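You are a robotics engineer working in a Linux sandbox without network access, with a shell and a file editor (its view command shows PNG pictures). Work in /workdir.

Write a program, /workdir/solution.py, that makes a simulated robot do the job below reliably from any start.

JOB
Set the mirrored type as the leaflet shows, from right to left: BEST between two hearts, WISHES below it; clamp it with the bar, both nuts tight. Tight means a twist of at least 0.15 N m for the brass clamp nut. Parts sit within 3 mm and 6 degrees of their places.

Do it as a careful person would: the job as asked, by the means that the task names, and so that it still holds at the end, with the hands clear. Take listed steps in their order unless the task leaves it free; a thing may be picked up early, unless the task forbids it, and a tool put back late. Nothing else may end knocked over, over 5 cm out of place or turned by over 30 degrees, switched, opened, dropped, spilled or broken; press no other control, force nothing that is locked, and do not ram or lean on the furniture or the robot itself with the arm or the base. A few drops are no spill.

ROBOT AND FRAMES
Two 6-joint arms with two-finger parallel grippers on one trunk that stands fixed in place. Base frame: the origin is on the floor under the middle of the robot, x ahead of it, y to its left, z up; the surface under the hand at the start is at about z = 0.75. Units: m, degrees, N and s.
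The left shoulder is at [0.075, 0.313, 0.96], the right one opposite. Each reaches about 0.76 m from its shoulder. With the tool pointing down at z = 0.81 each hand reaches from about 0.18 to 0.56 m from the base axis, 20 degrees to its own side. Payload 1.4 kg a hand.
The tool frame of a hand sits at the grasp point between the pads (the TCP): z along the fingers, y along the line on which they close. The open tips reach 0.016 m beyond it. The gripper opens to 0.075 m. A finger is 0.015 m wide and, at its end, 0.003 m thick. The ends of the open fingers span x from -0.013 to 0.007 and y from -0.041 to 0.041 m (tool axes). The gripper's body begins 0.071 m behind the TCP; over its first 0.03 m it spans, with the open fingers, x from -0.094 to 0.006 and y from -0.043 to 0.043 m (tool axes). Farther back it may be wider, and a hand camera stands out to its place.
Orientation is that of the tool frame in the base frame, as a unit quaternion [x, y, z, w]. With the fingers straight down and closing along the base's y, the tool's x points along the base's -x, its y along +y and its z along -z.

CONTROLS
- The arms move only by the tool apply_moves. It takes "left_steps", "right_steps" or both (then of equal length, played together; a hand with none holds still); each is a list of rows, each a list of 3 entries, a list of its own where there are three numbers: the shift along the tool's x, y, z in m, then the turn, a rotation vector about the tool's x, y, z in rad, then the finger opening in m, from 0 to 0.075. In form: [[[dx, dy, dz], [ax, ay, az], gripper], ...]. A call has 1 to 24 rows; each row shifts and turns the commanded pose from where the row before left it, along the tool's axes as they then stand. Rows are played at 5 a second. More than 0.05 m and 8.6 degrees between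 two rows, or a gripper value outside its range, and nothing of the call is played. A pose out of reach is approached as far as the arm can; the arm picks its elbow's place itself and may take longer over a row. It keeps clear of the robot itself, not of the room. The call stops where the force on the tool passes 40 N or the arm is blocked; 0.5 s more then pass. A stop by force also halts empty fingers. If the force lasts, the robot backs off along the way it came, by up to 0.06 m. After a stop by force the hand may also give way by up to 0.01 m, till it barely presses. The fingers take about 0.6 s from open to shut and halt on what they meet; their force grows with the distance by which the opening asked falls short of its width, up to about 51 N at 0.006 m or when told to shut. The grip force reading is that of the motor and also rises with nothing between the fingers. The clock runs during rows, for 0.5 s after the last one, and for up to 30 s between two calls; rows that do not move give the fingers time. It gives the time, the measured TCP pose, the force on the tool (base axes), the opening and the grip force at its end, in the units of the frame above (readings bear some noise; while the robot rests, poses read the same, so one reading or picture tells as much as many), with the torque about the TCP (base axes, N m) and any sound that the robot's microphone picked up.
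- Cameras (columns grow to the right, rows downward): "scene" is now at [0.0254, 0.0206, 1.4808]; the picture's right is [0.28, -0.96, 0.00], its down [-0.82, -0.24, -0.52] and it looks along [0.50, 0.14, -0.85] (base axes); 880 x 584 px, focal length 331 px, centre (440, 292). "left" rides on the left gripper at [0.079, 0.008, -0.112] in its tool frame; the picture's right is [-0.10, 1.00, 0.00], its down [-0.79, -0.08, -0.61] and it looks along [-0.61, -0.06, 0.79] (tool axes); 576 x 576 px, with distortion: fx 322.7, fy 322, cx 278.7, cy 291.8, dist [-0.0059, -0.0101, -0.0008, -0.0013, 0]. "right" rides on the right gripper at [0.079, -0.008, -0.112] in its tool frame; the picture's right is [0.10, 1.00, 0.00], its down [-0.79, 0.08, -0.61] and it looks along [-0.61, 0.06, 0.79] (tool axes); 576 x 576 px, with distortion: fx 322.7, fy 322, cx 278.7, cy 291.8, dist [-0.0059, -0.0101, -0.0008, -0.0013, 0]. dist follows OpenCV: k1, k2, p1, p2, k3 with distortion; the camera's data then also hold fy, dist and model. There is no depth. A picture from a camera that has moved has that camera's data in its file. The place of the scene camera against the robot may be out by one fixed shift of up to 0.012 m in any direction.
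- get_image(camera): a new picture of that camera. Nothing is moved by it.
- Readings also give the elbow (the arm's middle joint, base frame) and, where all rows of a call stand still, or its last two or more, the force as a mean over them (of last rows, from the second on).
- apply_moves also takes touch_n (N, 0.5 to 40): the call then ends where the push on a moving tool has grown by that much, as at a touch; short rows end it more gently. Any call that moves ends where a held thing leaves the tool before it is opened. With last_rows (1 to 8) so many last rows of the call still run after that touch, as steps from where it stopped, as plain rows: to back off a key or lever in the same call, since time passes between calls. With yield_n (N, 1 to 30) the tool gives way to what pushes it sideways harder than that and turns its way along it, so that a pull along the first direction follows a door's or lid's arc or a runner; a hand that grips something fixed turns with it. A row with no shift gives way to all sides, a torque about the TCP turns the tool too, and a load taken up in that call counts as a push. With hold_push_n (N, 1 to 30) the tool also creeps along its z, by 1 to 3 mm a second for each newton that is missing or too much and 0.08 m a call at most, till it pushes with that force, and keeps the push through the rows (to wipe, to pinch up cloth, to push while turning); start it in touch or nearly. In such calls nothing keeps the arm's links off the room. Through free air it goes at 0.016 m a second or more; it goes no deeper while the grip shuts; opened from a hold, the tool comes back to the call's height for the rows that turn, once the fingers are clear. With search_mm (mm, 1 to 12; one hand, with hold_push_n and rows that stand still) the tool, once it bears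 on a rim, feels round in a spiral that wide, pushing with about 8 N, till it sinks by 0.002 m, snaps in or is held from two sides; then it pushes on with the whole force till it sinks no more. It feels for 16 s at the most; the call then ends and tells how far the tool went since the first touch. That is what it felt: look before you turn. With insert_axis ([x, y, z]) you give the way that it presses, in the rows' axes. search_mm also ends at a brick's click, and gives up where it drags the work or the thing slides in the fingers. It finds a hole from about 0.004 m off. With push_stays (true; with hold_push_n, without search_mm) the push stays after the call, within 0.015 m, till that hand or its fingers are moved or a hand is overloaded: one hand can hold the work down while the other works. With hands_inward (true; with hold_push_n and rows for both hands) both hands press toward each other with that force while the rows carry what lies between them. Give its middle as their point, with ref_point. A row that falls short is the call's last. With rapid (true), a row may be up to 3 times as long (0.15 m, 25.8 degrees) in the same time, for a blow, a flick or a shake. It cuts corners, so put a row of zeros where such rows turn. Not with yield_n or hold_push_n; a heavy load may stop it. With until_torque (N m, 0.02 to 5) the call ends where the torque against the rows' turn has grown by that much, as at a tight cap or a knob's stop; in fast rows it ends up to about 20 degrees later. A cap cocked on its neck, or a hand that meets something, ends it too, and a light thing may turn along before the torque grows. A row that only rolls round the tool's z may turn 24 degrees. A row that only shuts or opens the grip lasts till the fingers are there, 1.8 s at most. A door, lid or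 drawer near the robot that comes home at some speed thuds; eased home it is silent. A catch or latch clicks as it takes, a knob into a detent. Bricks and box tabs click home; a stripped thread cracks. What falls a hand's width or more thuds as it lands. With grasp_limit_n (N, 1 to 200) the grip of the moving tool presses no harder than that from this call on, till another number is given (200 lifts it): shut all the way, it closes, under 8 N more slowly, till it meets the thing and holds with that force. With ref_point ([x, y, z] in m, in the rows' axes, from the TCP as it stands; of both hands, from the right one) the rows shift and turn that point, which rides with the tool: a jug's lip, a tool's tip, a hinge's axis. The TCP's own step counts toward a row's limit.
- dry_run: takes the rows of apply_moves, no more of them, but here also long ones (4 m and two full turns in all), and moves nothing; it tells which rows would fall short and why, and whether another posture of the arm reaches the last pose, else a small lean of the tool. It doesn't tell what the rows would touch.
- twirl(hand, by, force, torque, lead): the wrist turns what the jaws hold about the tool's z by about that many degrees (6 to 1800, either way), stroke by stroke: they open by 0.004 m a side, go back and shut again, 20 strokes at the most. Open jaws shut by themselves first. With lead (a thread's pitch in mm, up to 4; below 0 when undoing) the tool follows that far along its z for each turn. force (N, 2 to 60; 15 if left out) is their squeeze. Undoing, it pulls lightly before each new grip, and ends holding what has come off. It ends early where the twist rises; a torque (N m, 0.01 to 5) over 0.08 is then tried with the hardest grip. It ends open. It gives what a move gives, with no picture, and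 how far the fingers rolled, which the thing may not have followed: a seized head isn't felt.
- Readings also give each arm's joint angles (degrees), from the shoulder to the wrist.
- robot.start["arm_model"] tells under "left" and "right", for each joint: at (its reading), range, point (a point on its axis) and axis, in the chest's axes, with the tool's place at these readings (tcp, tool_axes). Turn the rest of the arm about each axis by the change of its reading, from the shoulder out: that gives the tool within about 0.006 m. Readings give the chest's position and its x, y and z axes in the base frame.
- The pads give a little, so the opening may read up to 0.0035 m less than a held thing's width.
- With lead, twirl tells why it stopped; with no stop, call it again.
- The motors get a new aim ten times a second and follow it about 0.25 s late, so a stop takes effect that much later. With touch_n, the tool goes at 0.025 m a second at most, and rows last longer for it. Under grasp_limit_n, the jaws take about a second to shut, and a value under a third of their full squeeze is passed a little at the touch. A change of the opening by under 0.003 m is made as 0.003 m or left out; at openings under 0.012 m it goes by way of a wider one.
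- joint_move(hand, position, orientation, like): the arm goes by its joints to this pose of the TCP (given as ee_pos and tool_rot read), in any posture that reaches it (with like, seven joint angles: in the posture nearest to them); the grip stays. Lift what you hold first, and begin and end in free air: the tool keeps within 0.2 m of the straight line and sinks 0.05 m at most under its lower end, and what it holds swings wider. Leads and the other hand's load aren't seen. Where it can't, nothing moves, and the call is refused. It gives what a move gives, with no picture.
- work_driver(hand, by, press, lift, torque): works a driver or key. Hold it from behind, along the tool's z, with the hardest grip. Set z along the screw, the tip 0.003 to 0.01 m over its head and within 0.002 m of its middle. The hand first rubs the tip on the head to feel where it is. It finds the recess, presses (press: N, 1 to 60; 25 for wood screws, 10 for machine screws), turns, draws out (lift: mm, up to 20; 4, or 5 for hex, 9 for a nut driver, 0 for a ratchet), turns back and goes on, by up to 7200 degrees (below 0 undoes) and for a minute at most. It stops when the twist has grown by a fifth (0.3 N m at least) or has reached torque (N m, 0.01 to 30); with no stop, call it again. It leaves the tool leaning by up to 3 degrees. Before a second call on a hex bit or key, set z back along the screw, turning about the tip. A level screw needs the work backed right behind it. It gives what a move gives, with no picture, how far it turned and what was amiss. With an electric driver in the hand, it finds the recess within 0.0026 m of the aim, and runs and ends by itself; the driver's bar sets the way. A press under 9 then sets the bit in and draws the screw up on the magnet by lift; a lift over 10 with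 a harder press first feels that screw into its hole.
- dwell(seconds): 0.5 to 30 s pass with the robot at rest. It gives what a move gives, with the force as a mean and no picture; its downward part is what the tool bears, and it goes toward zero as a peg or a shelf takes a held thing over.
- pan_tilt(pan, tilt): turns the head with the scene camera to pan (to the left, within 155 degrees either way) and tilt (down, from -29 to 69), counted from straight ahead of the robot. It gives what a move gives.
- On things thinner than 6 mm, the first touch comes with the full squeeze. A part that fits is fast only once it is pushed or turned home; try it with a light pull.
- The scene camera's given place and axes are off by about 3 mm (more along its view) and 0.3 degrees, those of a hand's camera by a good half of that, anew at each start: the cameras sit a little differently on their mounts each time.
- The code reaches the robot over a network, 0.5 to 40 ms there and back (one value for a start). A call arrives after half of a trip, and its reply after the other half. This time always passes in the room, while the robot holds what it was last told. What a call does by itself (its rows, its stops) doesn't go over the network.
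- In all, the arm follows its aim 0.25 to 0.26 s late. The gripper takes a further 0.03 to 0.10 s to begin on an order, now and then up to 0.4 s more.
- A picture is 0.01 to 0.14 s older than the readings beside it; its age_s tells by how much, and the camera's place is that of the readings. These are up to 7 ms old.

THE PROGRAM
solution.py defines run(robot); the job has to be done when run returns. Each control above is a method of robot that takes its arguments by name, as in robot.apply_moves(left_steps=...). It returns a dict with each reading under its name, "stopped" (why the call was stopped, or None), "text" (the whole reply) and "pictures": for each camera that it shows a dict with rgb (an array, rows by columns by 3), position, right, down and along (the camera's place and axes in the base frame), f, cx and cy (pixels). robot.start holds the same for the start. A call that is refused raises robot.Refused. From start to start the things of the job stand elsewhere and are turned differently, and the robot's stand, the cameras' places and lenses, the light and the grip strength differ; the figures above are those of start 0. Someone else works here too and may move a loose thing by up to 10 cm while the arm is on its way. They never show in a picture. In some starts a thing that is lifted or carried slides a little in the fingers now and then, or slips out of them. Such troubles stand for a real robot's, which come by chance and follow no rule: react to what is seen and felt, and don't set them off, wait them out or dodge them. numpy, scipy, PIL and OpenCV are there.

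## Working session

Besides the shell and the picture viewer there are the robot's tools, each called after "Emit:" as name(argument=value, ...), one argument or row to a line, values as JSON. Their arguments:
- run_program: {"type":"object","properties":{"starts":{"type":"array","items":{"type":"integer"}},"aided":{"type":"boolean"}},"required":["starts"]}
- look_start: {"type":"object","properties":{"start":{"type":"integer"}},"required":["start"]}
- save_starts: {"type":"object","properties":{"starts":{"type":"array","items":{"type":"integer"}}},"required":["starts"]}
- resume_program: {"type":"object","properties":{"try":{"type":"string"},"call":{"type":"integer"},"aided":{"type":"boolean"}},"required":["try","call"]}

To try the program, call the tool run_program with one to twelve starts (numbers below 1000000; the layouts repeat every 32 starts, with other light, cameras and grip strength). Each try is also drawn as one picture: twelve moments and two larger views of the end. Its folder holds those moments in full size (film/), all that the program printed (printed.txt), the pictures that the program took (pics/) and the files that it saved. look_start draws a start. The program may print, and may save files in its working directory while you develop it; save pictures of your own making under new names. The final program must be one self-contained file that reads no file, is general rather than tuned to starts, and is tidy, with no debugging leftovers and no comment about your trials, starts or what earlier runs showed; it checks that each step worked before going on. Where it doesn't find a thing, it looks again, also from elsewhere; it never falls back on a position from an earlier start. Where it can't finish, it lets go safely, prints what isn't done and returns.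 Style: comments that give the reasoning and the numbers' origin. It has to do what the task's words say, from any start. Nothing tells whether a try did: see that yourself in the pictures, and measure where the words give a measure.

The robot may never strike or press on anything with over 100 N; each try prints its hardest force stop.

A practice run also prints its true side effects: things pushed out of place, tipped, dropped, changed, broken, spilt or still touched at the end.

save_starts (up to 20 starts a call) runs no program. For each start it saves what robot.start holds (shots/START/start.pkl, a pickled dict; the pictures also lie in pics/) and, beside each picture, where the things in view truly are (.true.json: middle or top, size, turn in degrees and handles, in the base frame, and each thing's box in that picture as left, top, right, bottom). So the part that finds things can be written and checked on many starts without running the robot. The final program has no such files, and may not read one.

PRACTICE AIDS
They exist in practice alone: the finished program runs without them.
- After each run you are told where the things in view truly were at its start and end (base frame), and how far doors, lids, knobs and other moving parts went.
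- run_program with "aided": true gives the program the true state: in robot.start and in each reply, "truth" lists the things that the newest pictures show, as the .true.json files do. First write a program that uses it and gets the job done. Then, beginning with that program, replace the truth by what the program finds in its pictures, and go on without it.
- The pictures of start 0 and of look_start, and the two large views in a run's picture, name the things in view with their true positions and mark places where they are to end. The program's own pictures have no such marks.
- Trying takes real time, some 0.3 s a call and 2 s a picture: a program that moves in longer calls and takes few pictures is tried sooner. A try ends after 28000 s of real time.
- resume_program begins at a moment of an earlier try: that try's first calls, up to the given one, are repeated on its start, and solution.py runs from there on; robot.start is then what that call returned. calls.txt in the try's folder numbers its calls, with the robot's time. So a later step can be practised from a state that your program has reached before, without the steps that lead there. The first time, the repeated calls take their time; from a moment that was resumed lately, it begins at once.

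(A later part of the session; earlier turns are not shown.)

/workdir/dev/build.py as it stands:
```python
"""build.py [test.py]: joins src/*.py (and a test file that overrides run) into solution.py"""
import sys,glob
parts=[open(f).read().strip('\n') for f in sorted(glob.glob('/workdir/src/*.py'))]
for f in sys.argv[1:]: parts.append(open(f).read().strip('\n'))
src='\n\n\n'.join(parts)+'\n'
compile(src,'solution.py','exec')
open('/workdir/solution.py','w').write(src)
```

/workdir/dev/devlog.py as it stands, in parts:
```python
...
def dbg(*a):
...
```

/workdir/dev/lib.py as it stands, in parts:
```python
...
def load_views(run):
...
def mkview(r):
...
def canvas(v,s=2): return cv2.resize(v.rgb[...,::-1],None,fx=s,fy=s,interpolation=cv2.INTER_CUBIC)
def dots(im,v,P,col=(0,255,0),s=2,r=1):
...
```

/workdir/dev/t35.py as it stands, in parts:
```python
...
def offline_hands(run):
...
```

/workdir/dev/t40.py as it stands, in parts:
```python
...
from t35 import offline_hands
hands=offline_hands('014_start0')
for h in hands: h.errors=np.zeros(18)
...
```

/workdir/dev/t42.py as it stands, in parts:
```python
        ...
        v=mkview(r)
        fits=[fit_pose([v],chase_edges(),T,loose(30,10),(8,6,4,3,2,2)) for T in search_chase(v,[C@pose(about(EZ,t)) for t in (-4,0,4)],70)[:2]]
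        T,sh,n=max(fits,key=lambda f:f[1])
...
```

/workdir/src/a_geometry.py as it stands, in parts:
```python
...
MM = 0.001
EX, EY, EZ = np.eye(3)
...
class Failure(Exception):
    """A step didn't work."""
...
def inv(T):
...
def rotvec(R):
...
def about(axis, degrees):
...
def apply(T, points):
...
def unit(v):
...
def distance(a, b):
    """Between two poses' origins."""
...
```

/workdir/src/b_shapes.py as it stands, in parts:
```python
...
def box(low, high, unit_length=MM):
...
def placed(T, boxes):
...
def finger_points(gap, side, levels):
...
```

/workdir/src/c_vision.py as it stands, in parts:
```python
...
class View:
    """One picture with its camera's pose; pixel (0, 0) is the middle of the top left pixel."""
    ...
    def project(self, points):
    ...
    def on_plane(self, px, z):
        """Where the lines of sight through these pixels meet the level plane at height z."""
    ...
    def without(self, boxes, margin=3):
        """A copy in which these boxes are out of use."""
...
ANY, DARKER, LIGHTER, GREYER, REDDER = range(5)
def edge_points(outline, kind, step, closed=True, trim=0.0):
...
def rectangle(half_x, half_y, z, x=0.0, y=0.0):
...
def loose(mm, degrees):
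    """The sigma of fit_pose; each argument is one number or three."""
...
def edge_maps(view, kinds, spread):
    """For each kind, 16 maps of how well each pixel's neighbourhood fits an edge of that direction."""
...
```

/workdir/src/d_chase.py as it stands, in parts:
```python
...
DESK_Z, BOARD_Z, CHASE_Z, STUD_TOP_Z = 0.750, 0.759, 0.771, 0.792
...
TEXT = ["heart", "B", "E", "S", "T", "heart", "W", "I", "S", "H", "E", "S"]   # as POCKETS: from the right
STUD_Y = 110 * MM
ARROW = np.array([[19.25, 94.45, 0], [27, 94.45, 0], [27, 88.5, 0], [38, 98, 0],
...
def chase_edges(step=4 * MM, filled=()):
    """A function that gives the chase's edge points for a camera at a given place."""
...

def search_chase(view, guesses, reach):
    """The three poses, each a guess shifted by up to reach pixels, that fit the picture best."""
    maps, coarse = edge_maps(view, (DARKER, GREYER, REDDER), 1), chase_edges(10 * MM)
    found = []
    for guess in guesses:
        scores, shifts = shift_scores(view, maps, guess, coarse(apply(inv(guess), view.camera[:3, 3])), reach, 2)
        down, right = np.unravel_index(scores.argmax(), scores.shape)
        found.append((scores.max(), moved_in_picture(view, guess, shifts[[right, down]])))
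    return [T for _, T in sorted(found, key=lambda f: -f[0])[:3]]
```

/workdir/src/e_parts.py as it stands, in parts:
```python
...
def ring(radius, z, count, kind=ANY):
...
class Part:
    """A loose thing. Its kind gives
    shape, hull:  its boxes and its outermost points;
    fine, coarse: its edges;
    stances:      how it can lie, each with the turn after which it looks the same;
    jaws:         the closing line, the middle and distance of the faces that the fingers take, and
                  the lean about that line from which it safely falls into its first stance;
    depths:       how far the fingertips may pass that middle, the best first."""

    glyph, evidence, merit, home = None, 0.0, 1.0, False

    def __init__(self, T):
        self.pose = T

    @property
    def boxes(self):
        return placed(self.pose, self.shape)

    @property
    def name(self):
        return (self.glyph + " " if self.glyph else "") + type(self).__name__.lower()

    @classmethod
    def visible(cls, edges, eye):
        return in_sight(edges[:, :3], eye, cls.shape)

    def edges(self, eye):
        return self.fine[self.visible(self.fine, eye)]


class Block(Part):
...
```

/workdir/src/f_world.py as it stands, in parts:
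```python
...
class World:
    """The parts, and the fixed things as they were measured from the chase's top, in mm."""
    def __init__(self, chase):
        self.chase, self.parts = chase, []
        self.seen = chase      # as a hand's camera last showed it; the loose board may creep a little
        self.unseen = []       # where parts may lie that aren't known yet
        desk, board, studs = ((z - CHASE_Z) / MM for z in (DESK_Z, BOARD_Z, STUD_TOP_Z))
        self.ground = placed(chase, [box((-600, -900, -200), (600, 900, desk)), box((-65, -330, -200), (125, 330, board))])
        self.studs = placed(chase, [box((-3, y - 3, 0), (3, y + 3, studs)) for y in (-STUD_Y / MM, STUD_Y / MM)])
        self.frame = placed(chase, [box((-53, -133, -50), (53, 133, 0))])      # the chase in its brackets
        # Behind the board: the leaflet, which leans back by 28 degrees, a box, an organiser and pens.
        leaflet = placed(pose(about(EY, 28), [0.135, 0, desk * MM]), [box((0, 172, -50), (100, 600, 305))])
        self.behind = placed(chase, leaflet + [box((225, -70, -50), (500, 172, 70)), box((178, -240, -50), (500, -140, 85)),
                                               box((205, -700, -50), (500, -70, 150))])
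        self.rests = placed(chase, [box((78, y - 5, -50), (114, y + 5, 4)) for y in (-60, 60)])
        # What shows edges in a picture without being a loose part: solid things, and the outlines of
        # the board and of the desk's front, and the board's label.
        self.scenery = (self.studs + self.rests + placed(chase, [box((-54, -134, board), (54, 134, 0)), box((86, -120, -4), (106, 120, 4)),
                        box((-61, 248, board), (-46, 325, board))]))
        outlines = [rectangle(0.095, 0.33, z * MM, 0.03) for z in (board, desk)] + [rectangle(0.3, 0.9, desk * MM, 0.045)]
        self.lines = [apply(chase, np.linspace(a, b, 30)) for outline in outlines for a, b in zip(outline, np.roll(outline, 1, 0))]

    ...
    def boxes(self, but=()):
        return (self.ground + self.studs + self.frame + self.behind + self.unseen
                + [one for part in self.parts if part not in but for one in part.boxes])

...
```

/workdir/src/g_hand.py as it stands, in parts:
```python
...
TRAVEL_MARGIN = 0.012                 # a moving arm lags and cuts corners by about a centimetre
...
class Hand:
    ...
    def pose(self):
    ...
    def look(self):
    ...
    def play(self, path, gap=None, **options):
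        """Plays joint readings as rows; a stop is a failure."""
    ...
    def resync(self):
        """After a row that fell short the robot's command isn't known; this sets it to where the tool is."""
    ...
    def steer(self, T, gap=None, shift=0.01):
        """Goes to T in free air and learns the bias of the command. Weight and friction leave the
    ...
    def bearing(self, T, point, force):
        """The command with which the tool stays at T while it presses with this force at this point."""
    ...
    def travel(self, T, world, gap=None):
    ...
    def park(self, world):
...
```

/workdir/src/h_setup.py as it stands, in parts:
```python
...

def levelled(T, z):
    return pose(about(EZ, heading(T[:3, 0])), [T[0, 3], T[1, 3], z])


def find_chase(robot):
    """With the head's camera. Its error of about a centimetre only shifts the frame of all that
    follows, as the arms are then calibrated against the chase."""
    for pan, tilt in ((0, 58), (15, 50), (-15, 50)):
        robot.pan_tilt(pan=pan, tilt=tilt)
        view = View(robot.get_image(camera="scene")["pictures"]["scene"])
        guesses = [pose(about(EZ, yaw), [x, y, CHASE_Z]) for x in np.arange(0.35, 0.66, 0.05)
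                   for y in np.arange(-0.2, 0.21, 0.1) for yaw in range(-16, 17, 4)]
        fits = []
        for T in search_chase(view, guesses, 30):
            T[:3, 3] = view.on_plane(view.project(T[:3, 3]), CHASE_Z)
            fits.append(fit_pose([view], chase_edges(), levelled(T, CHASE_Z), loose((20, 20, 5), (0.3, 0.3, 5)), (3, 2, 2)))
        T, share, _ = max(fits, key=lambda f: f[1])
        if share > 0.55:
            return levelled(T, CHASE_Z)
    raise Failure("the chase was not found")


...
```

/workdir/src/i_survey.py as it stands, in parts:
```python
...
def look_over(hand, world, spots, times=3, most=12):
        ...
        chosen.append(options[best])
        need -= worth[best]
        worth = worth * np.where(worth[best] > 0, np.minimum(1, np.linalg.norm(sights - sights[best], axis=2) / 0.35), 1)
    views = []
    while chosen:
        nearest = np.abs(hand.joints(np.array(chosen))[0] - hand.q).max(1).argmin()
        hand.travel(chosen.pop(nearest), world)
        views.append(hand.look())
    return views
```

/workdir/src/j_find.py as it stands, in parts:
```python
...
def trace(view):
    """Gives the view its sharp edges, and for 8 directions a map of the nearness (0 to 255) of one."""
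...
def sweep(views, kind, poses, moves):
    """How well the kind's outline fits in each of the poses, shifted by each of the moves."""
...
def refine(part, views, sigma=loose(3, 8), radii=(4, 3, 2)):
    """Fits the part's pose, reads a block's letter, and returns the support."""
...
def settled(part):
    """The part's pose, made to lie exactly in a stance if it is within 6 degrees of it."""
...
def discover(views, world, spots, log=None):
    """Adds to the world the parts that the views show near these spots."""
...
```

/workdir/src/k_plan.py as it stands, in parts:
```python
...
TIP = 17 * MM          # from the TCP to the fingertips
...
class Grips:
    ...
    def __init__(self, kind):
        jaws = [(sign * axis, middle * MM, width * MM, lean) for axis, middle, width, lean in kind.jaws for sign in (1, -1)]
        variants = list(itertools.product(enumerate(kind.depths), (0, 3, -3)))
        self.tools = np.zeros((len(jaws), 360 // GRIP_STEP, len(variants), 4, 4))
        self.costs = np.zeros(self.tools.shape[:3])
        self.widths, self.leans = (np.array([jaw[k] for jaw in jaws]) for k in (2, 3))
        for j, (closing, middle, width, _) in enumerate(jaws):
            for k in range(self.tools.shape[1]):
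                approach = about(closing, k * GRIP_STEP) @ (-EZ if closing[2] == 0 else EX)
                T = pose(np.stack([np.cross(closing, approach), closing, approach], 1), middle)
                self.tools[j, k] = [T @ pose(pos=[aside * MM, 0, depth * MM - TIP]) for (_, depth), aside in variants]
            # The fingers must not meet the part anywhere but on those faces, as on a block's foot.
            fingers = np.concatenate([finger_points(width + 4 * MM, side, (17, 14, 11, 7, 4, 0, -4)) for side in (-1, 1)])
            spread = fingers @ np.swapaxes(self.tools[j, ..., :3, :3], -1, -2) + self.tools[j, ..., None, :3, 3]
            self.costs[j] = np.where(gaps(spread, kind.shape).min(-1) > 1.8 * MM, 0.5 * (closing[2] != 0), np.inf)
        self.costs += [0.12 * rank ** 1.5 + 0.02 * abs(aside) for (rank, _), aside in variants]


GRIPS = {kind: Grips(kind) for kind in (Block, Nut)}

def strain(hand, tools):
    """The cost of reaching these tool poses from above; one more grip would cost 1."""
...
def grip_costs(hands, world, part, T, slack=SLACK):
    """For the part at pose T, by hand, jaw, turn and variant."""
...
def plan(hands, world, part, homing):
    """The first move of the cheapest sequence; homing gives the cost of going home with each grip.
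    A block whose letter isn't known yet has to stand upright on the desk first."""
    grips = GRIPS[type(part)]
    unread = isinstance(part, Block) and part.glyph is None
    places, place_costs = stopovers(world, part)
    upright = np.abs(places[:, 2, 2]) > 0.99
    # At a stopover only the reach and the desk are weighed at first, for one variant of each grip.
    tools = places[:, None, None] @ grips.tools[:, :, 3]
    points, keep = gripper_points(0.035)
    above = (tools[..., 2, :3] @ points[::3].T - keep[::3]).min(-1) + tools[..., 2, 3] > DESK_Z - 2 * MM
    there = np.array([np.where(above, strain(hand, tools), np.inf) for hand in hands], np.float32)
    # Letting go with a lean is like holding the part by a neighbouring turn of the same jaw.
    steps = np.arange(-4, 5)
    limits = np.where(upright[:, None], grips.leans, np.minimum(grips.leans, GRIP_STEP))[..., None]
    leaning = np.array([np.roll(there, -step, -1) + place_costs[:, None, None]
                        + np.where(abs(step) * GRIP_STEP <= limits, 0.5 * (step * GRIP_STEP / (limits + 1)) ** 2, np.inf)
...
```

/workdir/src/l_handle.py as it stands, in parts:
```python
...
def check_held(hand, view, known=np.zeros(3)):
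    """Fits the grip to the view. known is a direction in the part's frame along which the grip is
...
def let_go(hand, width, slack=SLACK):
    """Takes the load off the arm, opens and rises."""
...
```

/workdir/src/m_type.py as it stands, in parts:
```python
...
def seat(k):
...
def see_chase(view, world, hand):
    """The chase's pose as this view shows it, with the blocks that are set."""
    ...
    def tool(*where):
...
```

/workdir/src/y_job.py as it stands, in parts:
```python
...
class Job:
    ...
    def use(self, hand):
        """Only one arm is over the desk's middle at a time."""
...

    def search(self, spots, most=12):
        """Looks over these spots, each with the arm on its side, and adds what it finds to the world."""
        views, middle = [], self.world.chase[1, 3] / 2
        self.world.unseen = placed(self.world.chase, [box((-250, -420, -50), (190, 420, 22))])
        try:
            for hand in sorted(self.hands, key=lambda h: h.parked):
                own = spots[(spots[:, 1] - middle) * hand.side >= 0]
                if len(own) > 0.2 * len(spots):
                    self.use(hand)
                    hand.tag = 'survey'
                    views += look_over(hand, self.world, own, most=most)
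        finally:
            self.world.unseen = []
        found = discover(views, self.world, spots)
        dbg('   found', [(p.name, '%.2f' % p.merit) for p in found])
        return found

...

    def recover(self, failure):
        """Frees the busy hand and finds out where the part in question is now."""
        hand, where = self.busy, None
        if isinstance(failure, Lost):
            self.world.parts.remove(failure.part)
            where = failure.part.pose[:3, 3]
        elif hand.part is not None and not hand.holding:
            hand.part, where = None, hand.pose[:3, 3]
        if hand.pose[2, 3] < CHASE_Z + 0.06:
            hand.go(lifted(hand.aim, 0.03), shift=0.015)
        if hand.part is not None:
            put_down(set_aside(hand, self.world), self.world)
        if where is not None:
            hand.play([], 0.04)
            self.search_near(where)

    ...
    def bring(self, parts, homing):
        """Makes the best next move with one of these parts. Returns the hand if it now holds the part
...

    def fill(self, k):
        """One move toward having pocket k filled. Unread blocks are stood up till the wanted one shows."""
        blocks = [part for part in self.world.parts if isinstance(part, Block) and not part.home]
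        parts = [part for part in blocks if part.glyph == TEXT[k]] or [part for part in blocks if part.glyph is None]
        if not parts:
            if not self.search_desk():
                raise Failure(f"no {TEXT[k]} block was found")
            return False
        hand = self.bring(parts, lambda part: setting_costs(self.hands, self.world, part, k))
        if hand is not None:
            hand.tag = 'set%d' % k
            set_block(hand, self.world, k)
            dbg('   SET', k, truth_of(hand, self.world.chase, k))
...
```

View /tmp/a.png

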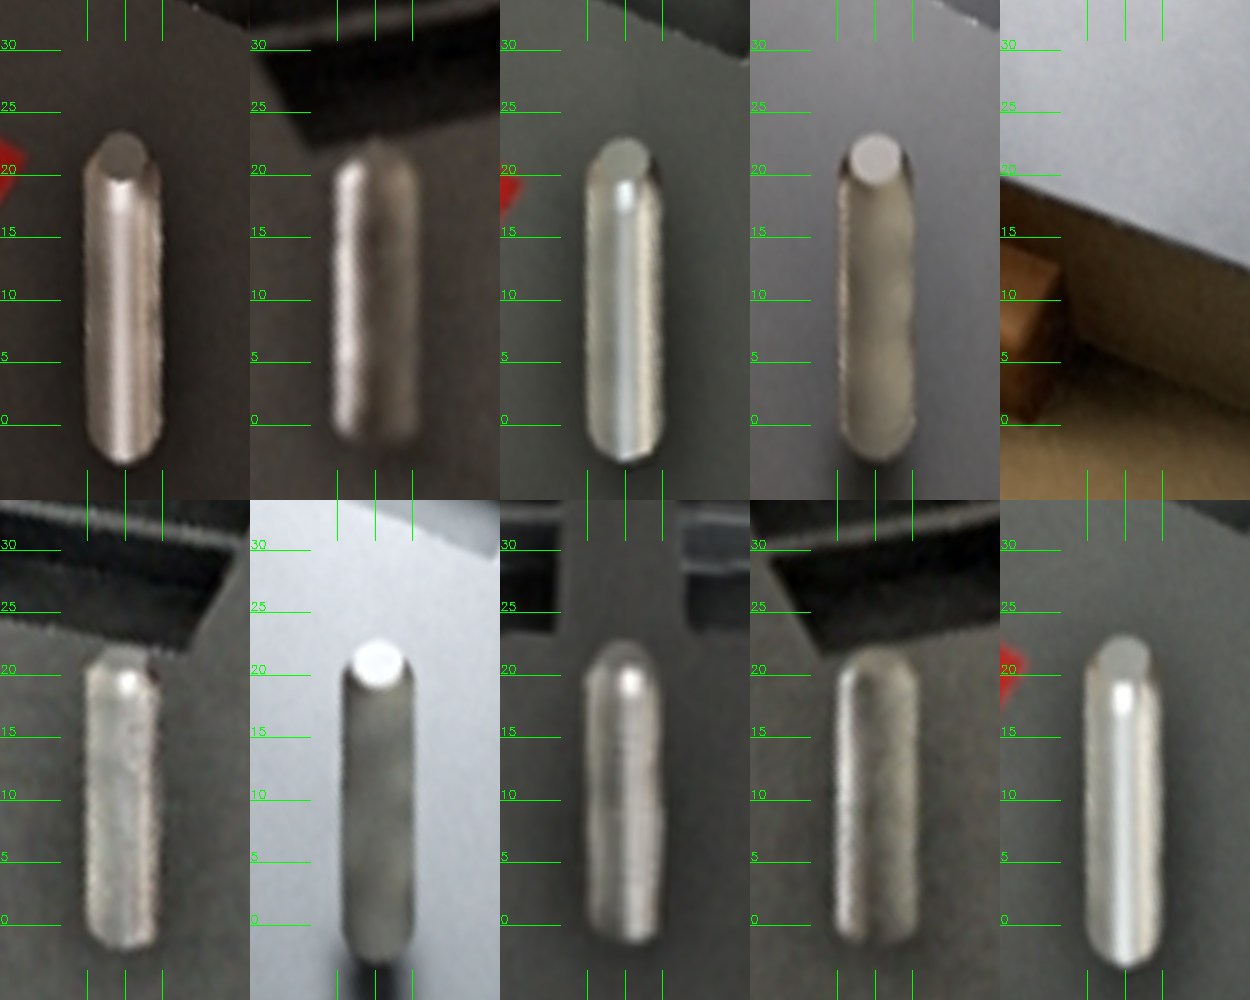

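```bash
cd /workdir
cp -r src /tmp/src_ctx3
python3 - <<'EOF'
import re
def sub(f,a,b,n=1):
    s=open(f).read();assert a in s,(f,a);open(f,'w').write(s.replace(a,b,n))
sub('src/d_chase.py','STUD_Y = 110 * MM','STUD_Y = 108 * MM')
sub('src/e_parts.py','''    depths:       how far the fingertips may pass that middle, the best first."""

    glyph, evidence, merit, home = None, 0.0, 1.0, False
''','''    depths:       how far the fingertips may pass that middle, the best first;
    asides, tips: how far they may lie beside it, and by how much the closing line may be tipped."""

    glyph, evidence, merit, home = None, 0.0, 1.0, False
    asides, tips = (0, 3, -3), (0,)
''')
open('src/e_parts.py','a').write('''

BAR_GRIP = 92      # from the bar's middle; the fingers have room only beyond the rows' ends, at 70
OTHER_END = pose(about(EZ, 180), [0, -2 * BAR_GRIP * MM, 0])


def bar_outline(step):
    rims = [edge_points(rectangle(9.7 * MM, 119.7 * MM, z * MM), ANY, step, trim=3 * MM) for z in (-3.8, 3.8)]
    holes = [ring(3.75, z, 12, DARKER) + np.eye(7)[1] * y for y in (-STUD_Y, STUD_Y) for z in (-4, 4)]
    return np.concatenate(rims + holes) - np.eye(7)[1] * BAR_GRIP * MM


class Bar(Part):
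    """240 by 20 by 8 mm, less its bevels. Its frame lies where it is gripped, y toward the nearer end."""
    shape = [box((-9.7, -119.7 - BAR_GRIP, -3.8), (9.7, 119.7 - BAR_GRIP, 3.8))]
    hull = np.array([(x, y - BAR_GRIP, z) for x in (-10, 10) for y in range(-120, 121, 10) for z in (-4, 4)]) * MM
    fine = bar_outline(3 * MM)
    coarse = fine[::2]
    stances = [(np.eye(3), 360)]
    # It may lie so far ahead that only a hand that leans forward reaches it.
    jaws, depths, asides, tips = [(EX, 0 * EZ, 20, 0)], (4, 2), (0,), (0, 4, -4, 8, -8, 12, -12, 16, -16, 20, -20)
''')
sub('src/k_plan.py','''        variants = list(itertools.product(enumerate(kind.depths), (0, 3, -3)))
''','''        variants = list(itertools.product(enumerate(kind.depths), kind.asides, kind.tips))
        self.usual = len(kind.asides) * len(kind.tips)      # the second depth, square and in the middle
''')
sub('src/k_plan.py','''                self.tools[j, k] = [T @ pose(pos=[aside * MM, 0, depth * MM - TIP]) for (_, depth), aside in variants]
''','''                self.tools[j, k] = [pose(about(EY, tip)) @ T @ pose(pos=[aside * MM, 0, depth * MM - TIP])
                                    for (_, depth), aside, tip in variants]
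''')
sub('src/k_plan.py','finger_points(width + 4 * MM, side, (17, 14, 11, 7, 4, 0, -4))','finger_points(width + 4 * MM + max(kind.tips) * 0.1 * MM, side, (17, 14, 11, 7, 4, 0, -4))')
sub('src/k_plan.py','''0.02 * abs(aside) for (rank, _), aside in variants]''','''0.02 * abs(aside) + 0.03 * abs(tip) for (rank, _), aside, tip in variants]''')
sub('src/k_plan.py','for kind in (Block, Nut)}','for kind in (Block, Nut, Bar)}')
sub('src/k_plan.py','grips.tools[:, :, 3]','grips.tools[:, :, grips.usual]')
EOF
cat >> dev/devlog.py <<'EOF'

import types
def dev_resume_old(robot,run):
    """state at the end of a run without checkpoints"""
    R=[]
    with open(f'/workdir/runs/{run}/views.pkl','rb') as f:
        while True:
            try: r=pickle.load(f);r.pop('png');R.append(r)
            except EOFError: break
    st=pickle.load(open('/workdir/shots/%d/start.pkl'%(int(run.split('start')[1])%32),'rb'))
    job=Job(types.SimpleNamespace(start=st));job.robot=robot
    C=pickle.load(open(f'/workdir/runs/{run}/C.pkl','rb'))['C'];W=job.world=World(C);W.seen=R[-1]['seen']
    pickle.dump(dict(C=C),open('C.pkl','wb'))
    for h in job.hands:
        h.robot=robot;h.reply=robot.start;h.errors=[r for r in R if r['hand']==h.name][-1]['errors'];h.margin=TRAVEL_MARGIN;h.resync();h.parked=True
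    for kind,T,glyph in R[-1]['parts']:
        p=globals()[kind](T);p.glyph=glyph
        for k in range(12):
            if distance(T,C@seat(k))<.006: p.pose,p.home,p.pocket=C@seat(k),True,k
        W.parts.append(p)
    _JOB.append(job);return job
def which_start(robot,runs):
    for run in runs:
        last=None
        with open(f'/workdir/runs/{run}/moves.pkl','rb') as f:
            while True:
                try: last=pickle.load(f)
                except EOFError: break
        if abs(last['clock']-robot.start['clock'])<.3: return run
def truth(hand,word):
    C=_JOB[0].world.chase
    CH=np.array([(.455,.04),(.505,.04),(.505,-.01),(.505,-.11),(.505,.09),(.455,.09),(.555,-.06)])
    c=np.append(CH[np.argmin(np.linalg.norm(CH-C[:2,3],axis=1))],CHASE_Z)
    tr=hand.robot.get_image(camera=hand.name).get('truth') or []
    return [(((np.array(t['centre'])-c)*1000).round().astype(int).tolist(),t['tilt'],t['yaw']) for t in tr if word in t['name'] and 'centre' in t]
EOF
cat > dev/t45.py <<'EOF'
from lib import *
from t35 import offline_hands
hands=offline_hands('014_start0')
for h in hands: h.errors=np.zeros(18)
G=GRIPS[Bar]
for c in CH:
    C=pose(pos=[*c,CHASE_Z]);W=World(C)
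    for k in range(12):
        p=Block(C@seat(k));p.home=True;W.parts.append(p)
    bar=Bar(C@pose(pos=[.096,.092,0]));W.parts.append(bar)
    for end in (np.eye(4),OTHER_END):
        T=bar.pose@end
        take_=grip_costs(hands,W,bar,T);seat_=grip_costs(hands,W,bar,C@pose(pos=[0,.092,.006])@end,6*MM)
        for name,home in (('tipped',seat_),('square',np.repeat(seat_[...,::len(Bar.tips)],len(Bar.tips),-1))):
            t=take_+home;h,j,k,v=np.unravel_index(t.argmin(),t.shape);tool=T@G.tools[j,k,v]
            print(c,name,'%.2f'%t.min(),hands[h].name,'tip',Bar.tips[v%11],'depth',v//11,'z',tool[:3,2],'x',tool[:3,0])
EOF
cd dev; python3 t45.py
```

```text
[0.46 0.04] tipped 0.76 left tip 0 depth 1 z [ 0.   -0.34 -0.94] x [ 0.   -0.94  0.34]
[0.46 0.04] square 0.76 left tip 0 depth 1 z [ 0.   -0.34 -0.94] x [ 0.   -0.94  0.34]
[0.46 0.04] tipped 1.72 right tip 0 depth 1 z [ 0.    0.5  -0.87] x [0.   0.87 0.5 ]
[0.46 0.04] square 1.07 right tip 12 depth 1 z [ 0.2   0.17 -0.96] x [ 0.04 -0.98 -0.17]
[0.51 0.04] tipped inf left tip 0 depth 0 z [ 0.  0. -1.] x [0. 1. 0.]
[0.51 0.04] square 0.95 left tip -8 depth 1 z [ 0.14 -0.17 -0.98] x [-0.02 -0.98  0.17]
[0.51 0.04] tipped inf left tip 0 depth 0 z [ 0.  0. -1.] x [-0. -1.  0.]
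[0.51 0.04] square 1.76 right tip 8 depth 1 z [ 0.12  0.5  -0.86] x [-0.07  0.87  0.5 ]
[ 0.51 -0.01] tipped inf left tip 0 depth 0 z [ 0.  0. -1.] x [0. 1. 0.]
[ 0.51 -0.01] square 1.37 left tip -8 depth 1 z [ 0.12 -0.5  -0.86] x [-0.07 -0.87  0.5 ]
[ 0.51 -0.01] tipped inf left tip 0 depth 0 z [ 0.  0. -1.] x [-0. -1.  0.]
[ 0.51 -0.01] square 1.16 right tip 8 depth 1 z [ 0.13  0.34 -0.93] x [-0.05  0.94  0.34]
[ 0.51 -0.11] tipped inf left tip 0 depth 0 z [ 0.  0. -1.] x [0. 1. 0.]
[ 0.51 -0.11] square inf left tip 0 depth 0 z [ 0.  0. -1.] x [0. 1. 0.]
[ 0.51 -0.11] tipped inf left tip 0 depth 0 z [ 0.  0. -1.] x [-0. -1.  0.]
[ 0.51 -0.11] square 0.65 right tip 8 depth 1 z [ 0.14 -0.   -0.99] x [0. 1. 0.]
[0.51 0.09] tipped inf left tip 0 depth 0 z [ 0.  0. -1.] x [0. 1. 0.]
[0.51 0.09] square 0.70 left tip -8 depth 1 z [ 0.14  0.   -0.99] x [ 0. -1.  0.]
[0.51 0.09] tipped inf left tip 0 depth 0 z [ 0.  0. -1.] x [-0. -1.  0.]
[0.51 0.09] square inf left tip 0 depth 0 z [ 0.  0. -1.] x [-0. -1.  0.]
[0.46 0.09] tipped 0.53 left tip 0 depth 1 z [ 0.  0. -1.] x [ 0. -1.  0.]
[0.46 0.09] square 0.53 left tip 0 depth 1 z [ 0.  0. -1.] x [ 0. -1.  0.]
[0.46 0.09] tipped inf left tip 0 depth 0 z [ 0.  0. -1.] x [-0. -1.  0.]
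[0.46 0.09] square 1.40 right tip 16 depth 1 z [ 0.27  0.17 -0.95] x [ 0.05 -0.98 -0.17]
[ 0.56 -0.06] tipped inf left tip 0 depth 0 z [ 0.  0. -1.] x [0. 1. 0.]
[ 0.56 -0.06] square 3.24 left tip -20 depth 1 z [ 0.3  -0.5  -0.81] x [-0.17 -0.87  0.47]
[ 0.56 -0.06] tipped inf left tip 0 depth 0 z [ 0.  0. -1.] x [-0. -1.  0.]
[ 0.56 -0.06] square 1.52 right tip 20 depth 1 z [ 0.34  0.17 -0.93] x [-0.06  0.98  0.16]
```

```bash
cd /workdir; python3 - <<'EOF'
def sub(f,a,b,n=1):
    s=open(f).read();assert a in s,(f,a);open(f,'w').write(s.replace(a,b,n))
sub('src/d_chase.py','''def search_chase(view, guesses, reach):
    """The three poses, each a guess shifted by up to reach pixels, that fit the picture best."""
    maps, coarse = edge_maps(view, (DARKER, GREYER, REDDER), 1), chase_edges(10 * MM)
''','''def search_picture(view, guesses, reach, coarse=chase_edges(10 * MM)):
    """The three poses, each a guess shifted by up to reach pixels, in which these edges fit best."""
    maps = edge_maps(view, (DARKER, GREYER, REDDER), 1)
''')
sub('src/h_setup.py','search_chase(','search_picture(',5)
EOF
sed -i 's/search_chase(/search_picture(/' dev/t42.py
cat > src/n_bar.py <<'EOF'
# ---------------------------------------------------------------- the bar
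# It is held near one end. That end's hole goes over its stud first, whose tapered tip finds it from
# 1.7 mm off. As the bar is then levelled, the rows of type lead the other hole to its stud.

STUD_HEIGHT = (STUD_TOP_Z - CHASE_Z) / MM
NEAR_HOLE = np.array([0, STUD_Y / MM - BAR_GRIP, -4]) * MM
BAR_SEAT = 2                                           # mm; its underside lies on the blocks' feet


def spot_bar(view, world):
    """Where the head's camera may show the bar, a dark red strip: the pixels of its two ends."""
    outline = rectangle(11 * MM, 120 * MM, 0)
    edges = np.concatenate([edge_points(outline, kind, 10 * MM) for kind in (DARKER, REDDER)])
    guesses = [world.chase @ pose(about(EZ, yaw), [x, y, 0]) for x in (-0.14, -0.02, 0.1) for y in np.arange(-0.24, 0.25, 0.12)
               for yaw in range(0, 180, 3)]
    T = search_picture(view, guesses, 26, lambda eye: edges)[0]
    return view.project(apply(T, [[0, 0.12, 0], [0, -0.12, 0]]))


def bar_between(a, b):
    along = unit(a - b)
    across = unit(np.cross(along, EZ))
    return pose(np.stack([across, along, np.cross(across, along)], 1), (a + b) / 2 + along * BAR_GRIP * MM)


def fit_bar(views, world, starts):
    """The bar that fits these close views best, with its support as its merit."""
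    views = [view.without([one for part in world.parts for one in part.boxes if one[0][2, 3] > starts[0][2, 3]]) for view in views]
    for view in views:
        trace(view)
    bars = [Bar(T) for T in starts]
    for bar in bars:
        bar.merit = refine(bar, views, loose(8, 4), (10, 7, 5, 3, 2))
    return max(bars, key=lambda bar: bar.merit)


def over_studs(side, height, tilt=0.0, aside=(0, 0), twist=0.0):
    """The bar's pose in the chase's frame: the nearer hole so many mm over the chase's top and beside
    the stud on this side, and the far end raised by tilt degrees."""
    R = about(EZ, twist + 90 * (1 - side)) @ about(EX, -tilt)
    return pose(R, np.array([aside[0], side * STUD_Y / MM + aside[1], height]) * MM - R @ NEAR_HOLE)


def laying_costs(hands, world, bar):
    """Of each grip for laying the bar; the fingers turn it square, however tipped they came."""
    costs = np.min([grip_costs(hands, world, bar, world.chase @ over_studs(side, BAR_SEAT + 1), 6 * MM) for side in (1, -1)], 0)
    return np.repeat(costs[..., ::len(Bar.tips)], len(Bar.tips), -1)


def lay_bar(hand, world):
    bar = hand.part
    side = min((1, -1), key=lambda s: strain(hand, (world.chase @ over_studs(s, BAR_SEAT) @ hand.grip)[None])[0])
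    chase = world.seen

    def tool(*where):
        return chase @ over_studs(side, *where) @ hand.grip

    def pressing(force, *where):
        T = chase @ over_studs(side, *where)
        return hand.bearing(T @ hand.grip, apply(T, NEAR_HOLE), chase[:3, :3] @ force)

    def note_(tag):
        rel = inv(chase) @ hand.pose @ inv(hand.grip)
        dbg('   ' + tag, (apply(rel, NEAR_HOLE) - [0, side * STUD_Y, 0]) * 1000, (apply(rel @ OTHER_END, NEAR_HOLE) + [0, side * STUD_Y, 0]) * 1000, np.degrees(rotvec(over_studs(side, 0)[:3, :3].T @ rel[:3, :3])), hand.opening, truth(hand, 'bar'))

    hand.travel(tool(STUD_HEIGHT + 22, 5), world)
    view = hand.look()
    dbg('   held', check_held(hand, view))
    chase = see_chase(view, world, hand)
    for height in (14, 8):
        hand.steer(tool(STUD_HEIGHT + height, 5))
    view = hand.look()
    dbg('   held', check_held(hand, view))
    chase = see_chase(view, world, hand)
    hand.steer(tool(STUD_HEIGHT + 3, 5))
    note_('hover')
    hand.play([pressing((0, 0, -push), STUD_HEIGHT + height, 5) for height, push in ((1, 0), (-1, 0.5), (-3, 1), (-5, 1), (-5, 1))])
    note_('land')
    hand.play([pressing((0, 0, -1), height, tilt) for height, tilt in ((14, 4.5), (12, 4), (10, 3.5), (8, 3), (6, 2), (4, 1), (2, 0), (2, 0))])
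    note_('level')
    hand.play([pressing((0, 0, -3), 2, tilt, (0, 0), twist) for tilt, twist in ((-1, 1), (-1, -1), (-1, 0), (0, 0), (0, 0))])
    note_('press')
    hand.look()
    bar.pose, bar.home = world.chase @ over_studs(side, BAR_SEAT), True
    world.parts.append(bar)
    let_go(hand, hand.width, 6 * MM)
    hand.look()
    dbg('   end', truth(hand, 'bar'))
EOF
python3 - <<'EOF'
def sub(f,a,b,n=1):
    s=open(f).read();assert a in s,(f,a);open(f,'w').write(s.replace(a,b,n))
sub('/workdir/src/y_job.py','''    def recover(self''','''    def search_bar(self):
        """The head's camera shows roughly where it is, and a hand's camera how it lies."""
        for pan, tilt in HEAD_AIMS:
            self.use(None)
            self.robot.pan_tilt(pan=pan, tilt=tilt)
            overview = View(self.robot.get_image(camera="scene")["pictures"]["scene"])
            ends = spot_bar(overview, self.world)
            # Each end may lie on the desk, on the board, on the rests or on the type.
            options = [[overview.on_plane(end, CHASE_Z + z * MM) for z in (0, -17, -8, 28)] for end in ends]
            bar = fit_bar(self.look_at(np.linspace(options[0][0], options[1][0], 9), 4), self.world,
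                          [bar_between(a, b) for a, b in itertools.product(*options)])
            dbg('   bar %.2f' % bar.merit, (inv(self.world.chase) @ bar.pose)[:3, 3] * 1000, bar.pose[:3, 1], bar.pose[:3, 2])
            if bar.merit > 0.5:
                bar.pose = settled(bar)
                self.world.parts.append(bar)
                return bar
        raise Failure("the bar was not found")

    def recover(self''')
sub('/workdir/src/y_job.py','''    def search(self, spots, most=12):
        """Looks over these spots, each with the arm on its side, and adds what it finds to the world."""
''','''    def look_at(self, spots, most):
        """Views of these spots, each taken with the arm on its side."""
''')
sub('/workdir/src/y_job.py','''        found = discover(views, self.world, spots)
''','''        return views

    def search(self, spots, most=12):
        found = discover(self.look_at(spots, most), self.world, spots)
''')
sub('/workdir/src/h_setup.py','for pan, tilt in ((0, 58), (15, 50), (-15, 50)):','for pan, tilt in HEAD_AIMS:')
sub('/workdir/src/h_setup.py','def levelled(','HEAD_AIMS = ((0, 58), (15, 50), (-15, 50))      # pan and tilt\n\n\ndef levelled(')
EOF
cat > dev/t46.py <<'EOF'
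from lib import *
for s in range(0,32):
    st=pickle.load(open(f'/workdir/shots/{s}/start.pkl','rb'));v=View(st['pictures']['scene'])
    tr=[t for t in json.load(open(f'/workdir/shots/{s}/pics/000_scene.true.json'))['things'] if 'bar' in t['name']]
    if not tr: continue
    c=np.array(tr[0]['centre']);W=World(pose(pos=c-[.096,0,0]));t0=time.time()
    e=v.on_plane(spot_bar(v,W),CHASE_Z);print(s,((e-c)*1000)[:,:2].round().ravel(),'%.1f'%(time.time()-t0),end=' | ')
EOF
cd dev; python3 t46.py
```

```text
0 [ -10.  121.  -10. -116.] 0.7 | 1 [   4.  125.    4. -115.] 0.8 | 2 [   8.  129.    8. -112.] 0.8 | 3 [   2.  125.    2. -115.] 0.7 | 4 [   4.  115.    4. -125.] 0.7 | 5 [  10.  110.   10. -131.] 0.8 | 6 [   9.  121.    9. -120.] 0.8 | 7 [  -6.  123.   -6. -115.] 0.8 | 8 [   1.  111.    1. -128.] 0.8 | 9 [-190.  310. -187.   83.] 0.7 | 10 [  -2.  124.   -2. -116.] 0.8 | 11 [   4.  115.    4. -125.] 0.8 | 12 [   9.  126.    9. -115.] 0.8 | 13 [   4.  120.    4. -120.] 0.8 | 14 [   3.  112.    3. -128.] 0.7 | 15 [   9.  120.    9. -121.] 0.7 | 16 [  11.  121.   11. -120.] 0.7 | 17 [   2.  138.    2. -102.] 0.9 | 18 [   3.  116.    3. -124.] 0.9 | 19 [   8.  111.    8. -130.] 0.8 | 20 [   7.  132.    7. -109.] 0.9 | 21 [   9.  116.    9. -125.] 0.8 | 22 [  -2.  116.   -2. -123.] 0.9 | 23 [   9.  120.    9. -121.] 0.9 | 24 [  -7.  113.   -7. -125.] 0.8 | 25 [  -9.  130.   -9. -108.] 0.7 | 26 [  4. 145.   4. -96.] 0.8 | 27 [   9.  116.    9. -125.] 0.8 | 28 [  -3.  124.   -3. -115.] 0.8 | 29 [  -1.  120.   -1. -119.] 0.8 | 30 [   9.  131.    9. -110.] 0.8 | 31 [  -2.  123.   -2. -116.] 0.8 | 
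```

```bash
cd /workdir/dev; python3 - <<'EOF'
from lib import *
ims=[]
for s in (9,26):
    st=pickle.load(open(f'/workdir/shots/{s}/start.pkl','rb'));v=View(st['pictures']['scene'])
    tr=[t for t in json.load(open(f'/workdir/shots/{s}/pics/000_scene.true.json'))['things'] if 'bar' in t['name']]
    c=np.array(tr[0]['centre']);W=World(pose(pos=c-[.096,0,0]))
    e=spot_bar(v,W);im=canvas(v,2)
    for p in e: cv2.circle(im,tuple((p*2).astype(int).tolist()),4,(0,255,0))
    x,y=(v.project(c)*2).astype(int);ims.append(im[y-120:y+260,max(x-400,0):max(x-400,0)+700])
cv2.imwrite('/tmp/a.png',np.hstack(ims))
EOF
```

```text
(no output)
```

View /tmp/a.png

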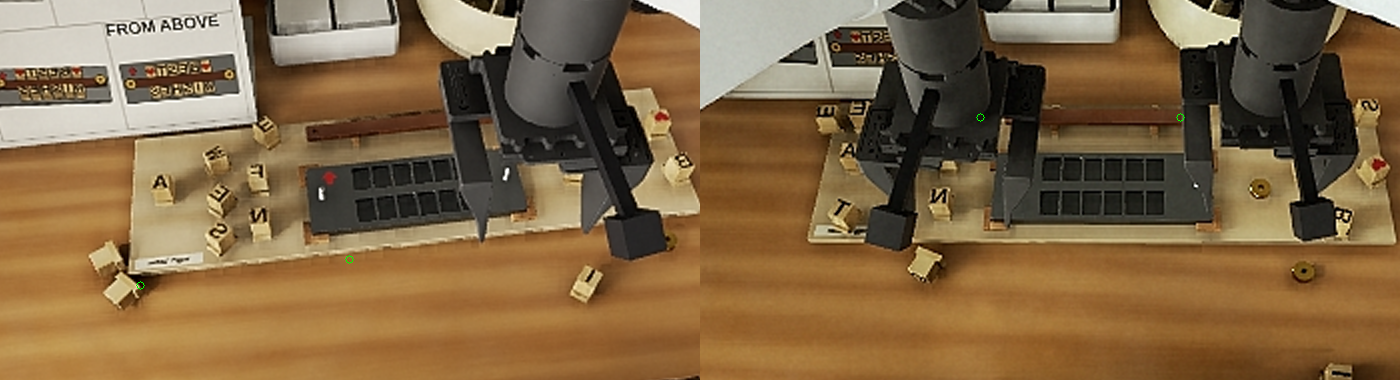

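```bash
cd /workdir; python3 - <<'EOF'
def sub(f,a,b,n=1):
    s=open(f).read();assert a in s,(f,a);open(f,'w').write(s.replace(a,b,n))
sub('src/n_bar.py','''    bars = [Bar(T) for T in starts]
    for bar in bars:
        bar.merit = refine(bar, views, loose(8, 4), (10, 7, 5, 3, 2))
    return max(bars, key=lambda bar: bar.merit)
''','''    bars = [Bar(T) for T in starts]
    bar = max(bars, key=lambda bar: refine(bar, views, loose(8, 4), (10, 7, 5, 3, 2)))
    # Only its ends and holes tell where it lies lengthwise.
    slid = np.array([bar.pose @ pose(pos=along * MM * EY) for along in range(-40, 41)])
    bar.pose = slid[sweep(views, Bar, slid, np.zeros((1, 3))).argmax()]
    bar.merit = refine(bar, views)
    return bar
''')
sub('src/y_job.py','''    def fill(self''','''    def clamp(self):
        """One move toward having the bar on its studs."""
        bar = next(part for part in self.world.parts if isinstance(part, Bar))
        costs = []
        for _ in range(2):
            bar.pose = bar.pose @ OTHER_END
            costs.append((grip_costs(self.hands, self.world, bar, bar.pose) + laying_costs(self.hands, self.world, bar)).min())
        bar.pose = bar.pose @ OTHER_END if costs[0] < costs[1] else bar.pose
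        hand = self.bring([bar], lambda part: laying_costs(self.hands, self.world, part))
        if hand is not None:
            hand.tag = 'bar'
            lay_bar(hand, self.world)
        return hand is not None

    def fill(self''')
sub('src/f_world.py',''' + placed(chase, [box((-54, -134, board), (54, 134, 0)), box((86, -120, -4), (106, 120, 4)),
                        box((-61, 248, board), (-46, 325, board))]))''',''' + placed(chase, [box((-54, -134, board), (54, 134, 0)),
                                                                 box((-61, 248, board), (-46, 325, board))]))''')
sub('src/f_world.py','box((78, y - 5, -50), (114, y + 5, 4))','box((78, y - 5, board), (114, y + 5, -4))')
sub('src/f_world.py','self.ground + self.studs + self.frame','self.ground + self.studs + self.rests + self.frame')
EOF
cat > dev/x_bar.py <<'EOF'
def run(robot):
    job=dev_resume_old(robot,which_start(robot,['017_start0','017_start2']));W=job.world
    job.search_bar()
    job.clamp()
    for h in job.hands: h.park(W)
EOF
python3 dev/build.py dev/devlog.py dev/x_bar.py; cd dev; python3 -c "
from lib import *
from t35 import offline_hands
hands=offline_hands('014_start0');C=pose(pos=[.455,.04,CHASE_Z]);W=World(C)
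for k in range(12):
    p=Block(C@seat(k));p.home=True;W.parts.append(p)
bar=Bar(C@pose(pos=[.096,.092,0]));W.parts.append(bar)
m=plan(hands,W,bar,laying_costs(hands,W,bar));print(m.cost,m.hand.name,m.stopover)
"
```

```text
1.5681234988088317 left None
```

Emit:
resume_program(
  try="017_start0",
  call=676,
  aided=true,
)

```text
start 0: the program ran to its end; ended at 814 s after 47 calls; force stops 0; side effects: none; picture: runs/018_start0/film.png
truly, at the start (base frame, m): heart type block middle [0.367, 0.367, 0.76], turned 137.0 degrees; letter b type block middle [0.557, -0.202, 0.774], turned 0.0 degrees; letter e type block middle [0.519, 0.284, 0.774], turned 43.0 degrees; letter s type block middle [0.357, -0.13, 0.765], turned -133.0 degrees; letter t type block middle [0.448, 0.399, 0.76], turned -176.0 degrees; heart type block middle [0.254, -0.139, 0.765], turned -60.0 degrees; letter w type block middle [0.567, 0.391, 0.76], turned 109.0 degrees; letter i type block middle [0.439, -0.214, 0.774], turned -100.0 degrees; letter s type block middle [0.394, -0.264, 0.774], turned 16.0 degrees; letter h type block middle [0.451, -0.287, 0.774], turned 69.0 degrees; letter e type block middle [0.549, 0.22, 0.774], turned -90.0 degrees; letter s type block middle [0.364, 0.301, 0.76], turned -14.0 degrees; clamp bar middle [0.551, 0.04, 0.771], turned -90.0 degrees; brass clamp nut middle [0.499, -0.152, 0.764], turned 17.0 degrees; brass clamp nut middle [0.424, -0.169, 0.764], turned -164.0 degrees; letter a type block middle [0.489, 0.33, 0.774], turned -90.0 degrees
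truly, at the end (base frame, m): heart type block middle [0.476, 0.101, 0.78], turned -89.0 degrees; letter b type block middle [0.476, 0.005, 0.78], turned -91.0 degrees; letter e type block middle [0.432, 0.077, 0.78], turned -90.0 degrees; letter s type block middle [0.476, 0.053, 0.78], turned -90.0 degrees; letter t type block middle [0.476, 0.077, 0.78], turned -90.0 degrees; heart type block middle [0.476, -0.019, 0.78], turned -90.0 degrees; letter w type block middle [0.432, -0.019, 0.78], turned -90.0 degrees; letter i type block middle [0.432, 0.005, 0.78], turned -90.0 degrees; letter s type block middle [0.432, 0.029, 0.78], turned -90.0 degrees; letter h type block middle [0.433, 0.053, 0.78], turned -90.0 degrees; letter e type block middle [0.476, 0.029, 0.78], turned -90.0 degrees; letter s type block middle [0.432, 0.101, 0.78], turned -90.0 degrees; clamp bar middle [0.454, 0.044, 0.796], turned -89.0 degrees; brass clamp nut middle [0.499, -0.152, 0.764], turned 17.0 degrees; brass clamp nut middle [0.424, -0.169, 0.764], turned -164.0 degrees; letter a type block middle [0.489, 0.33, 0.774], turned -90.0 degrees
```

```bash
cd /workdir; cat runs/018_start0/dev.txt; cd dev; python3 show.py 018_start0
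```

```text
   bar 0.84 [98.88 92.38 -2.2 ] [0. 1. 0.] [-0.04 -0.    1.  ]
## bar left cost 1.49 at [99. 92. -2.] up [0. 0. 1.] z [-0.17  0.   -0.98] home t=785
   took 0.85 [-0.02 -0.93 -0.25] 1.2 0.0184
   held 0.802181372549021
   chase [-2.02  0.85 -0.32] 0.76 172
   held 0.8081965625756489
   chase [-0.1   1.3  -0.46] 0.77 157
   hover [ 0.47 -0.95 25.44] [ 0.01 -0.07 44.92] [-5.18 -0.23 -0.11] 0.0184 [([1, 4, 39], 4, -90.0)]
   land [-1.3   0.23 17.53] [-1.49  1.06 36.4 ] [-5.01  0.1  -0.05] 0.0184 [([-1, 4, 31], 3, -90.0)]
   level [-1.73 -0.23 16.38] [-0.44 -0.19 19.96] [-0.95  0.14  0.34] 0.0184 [([0, 4, 25], 0, -90.0)]
   press [-1.89 -0.33 16.12] [-0.38 -0.33 16.8 ] [-0.18 -0.09  0.4 ] 0.0184 [([0, 4, 25], 0, -90.0)]
   end [([-1, 4, 25], 0, -89.0)]
0 survey l | 3 survey r | 6 take l | 8 bar l | 12
```

```bash
cd /workdir/dev; cat > t47.py <<'EOF'
from lib import *
R=load_views(sys.argv[1]);ims=[]
for i in map(int,sys.argv[2].split(',')):
    r=R[i];v=mkview(r);s=2;im=canvas(v,s)
    for kind,T,glyph in r['parts']:
        if kind=='Block': continue
        p=globals()[kind](T);p.glyph=glyph;E=p.edges(apply(inv(T),v.camera[:3,3]));P=apply(T,E[:,:3])
        dots(im,v,P[apply(inv(v.camera),P)[:,2]>.03],(0,255,0),s,1)
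    for y in (-1,1):
        for z,rr in ((.01,3),(21,2)): dots(im,v,apply(r['seen'],ring(rr,z,8)[:,:3]+[0,y*STUD_Y,0]),(255,255,0),s,1)
    im=im[:800,300:830];cv2.putText(im,'%d %s'%(i,r['tag']),(3,14),0,.5,(0,255,255),1);ims.append(im)
cv2.imwrite('/tmp/a.png',np.hstack(ims))
EOF
python3 t47.py 018_start0 6,9,10
```

```text
(no output)
```

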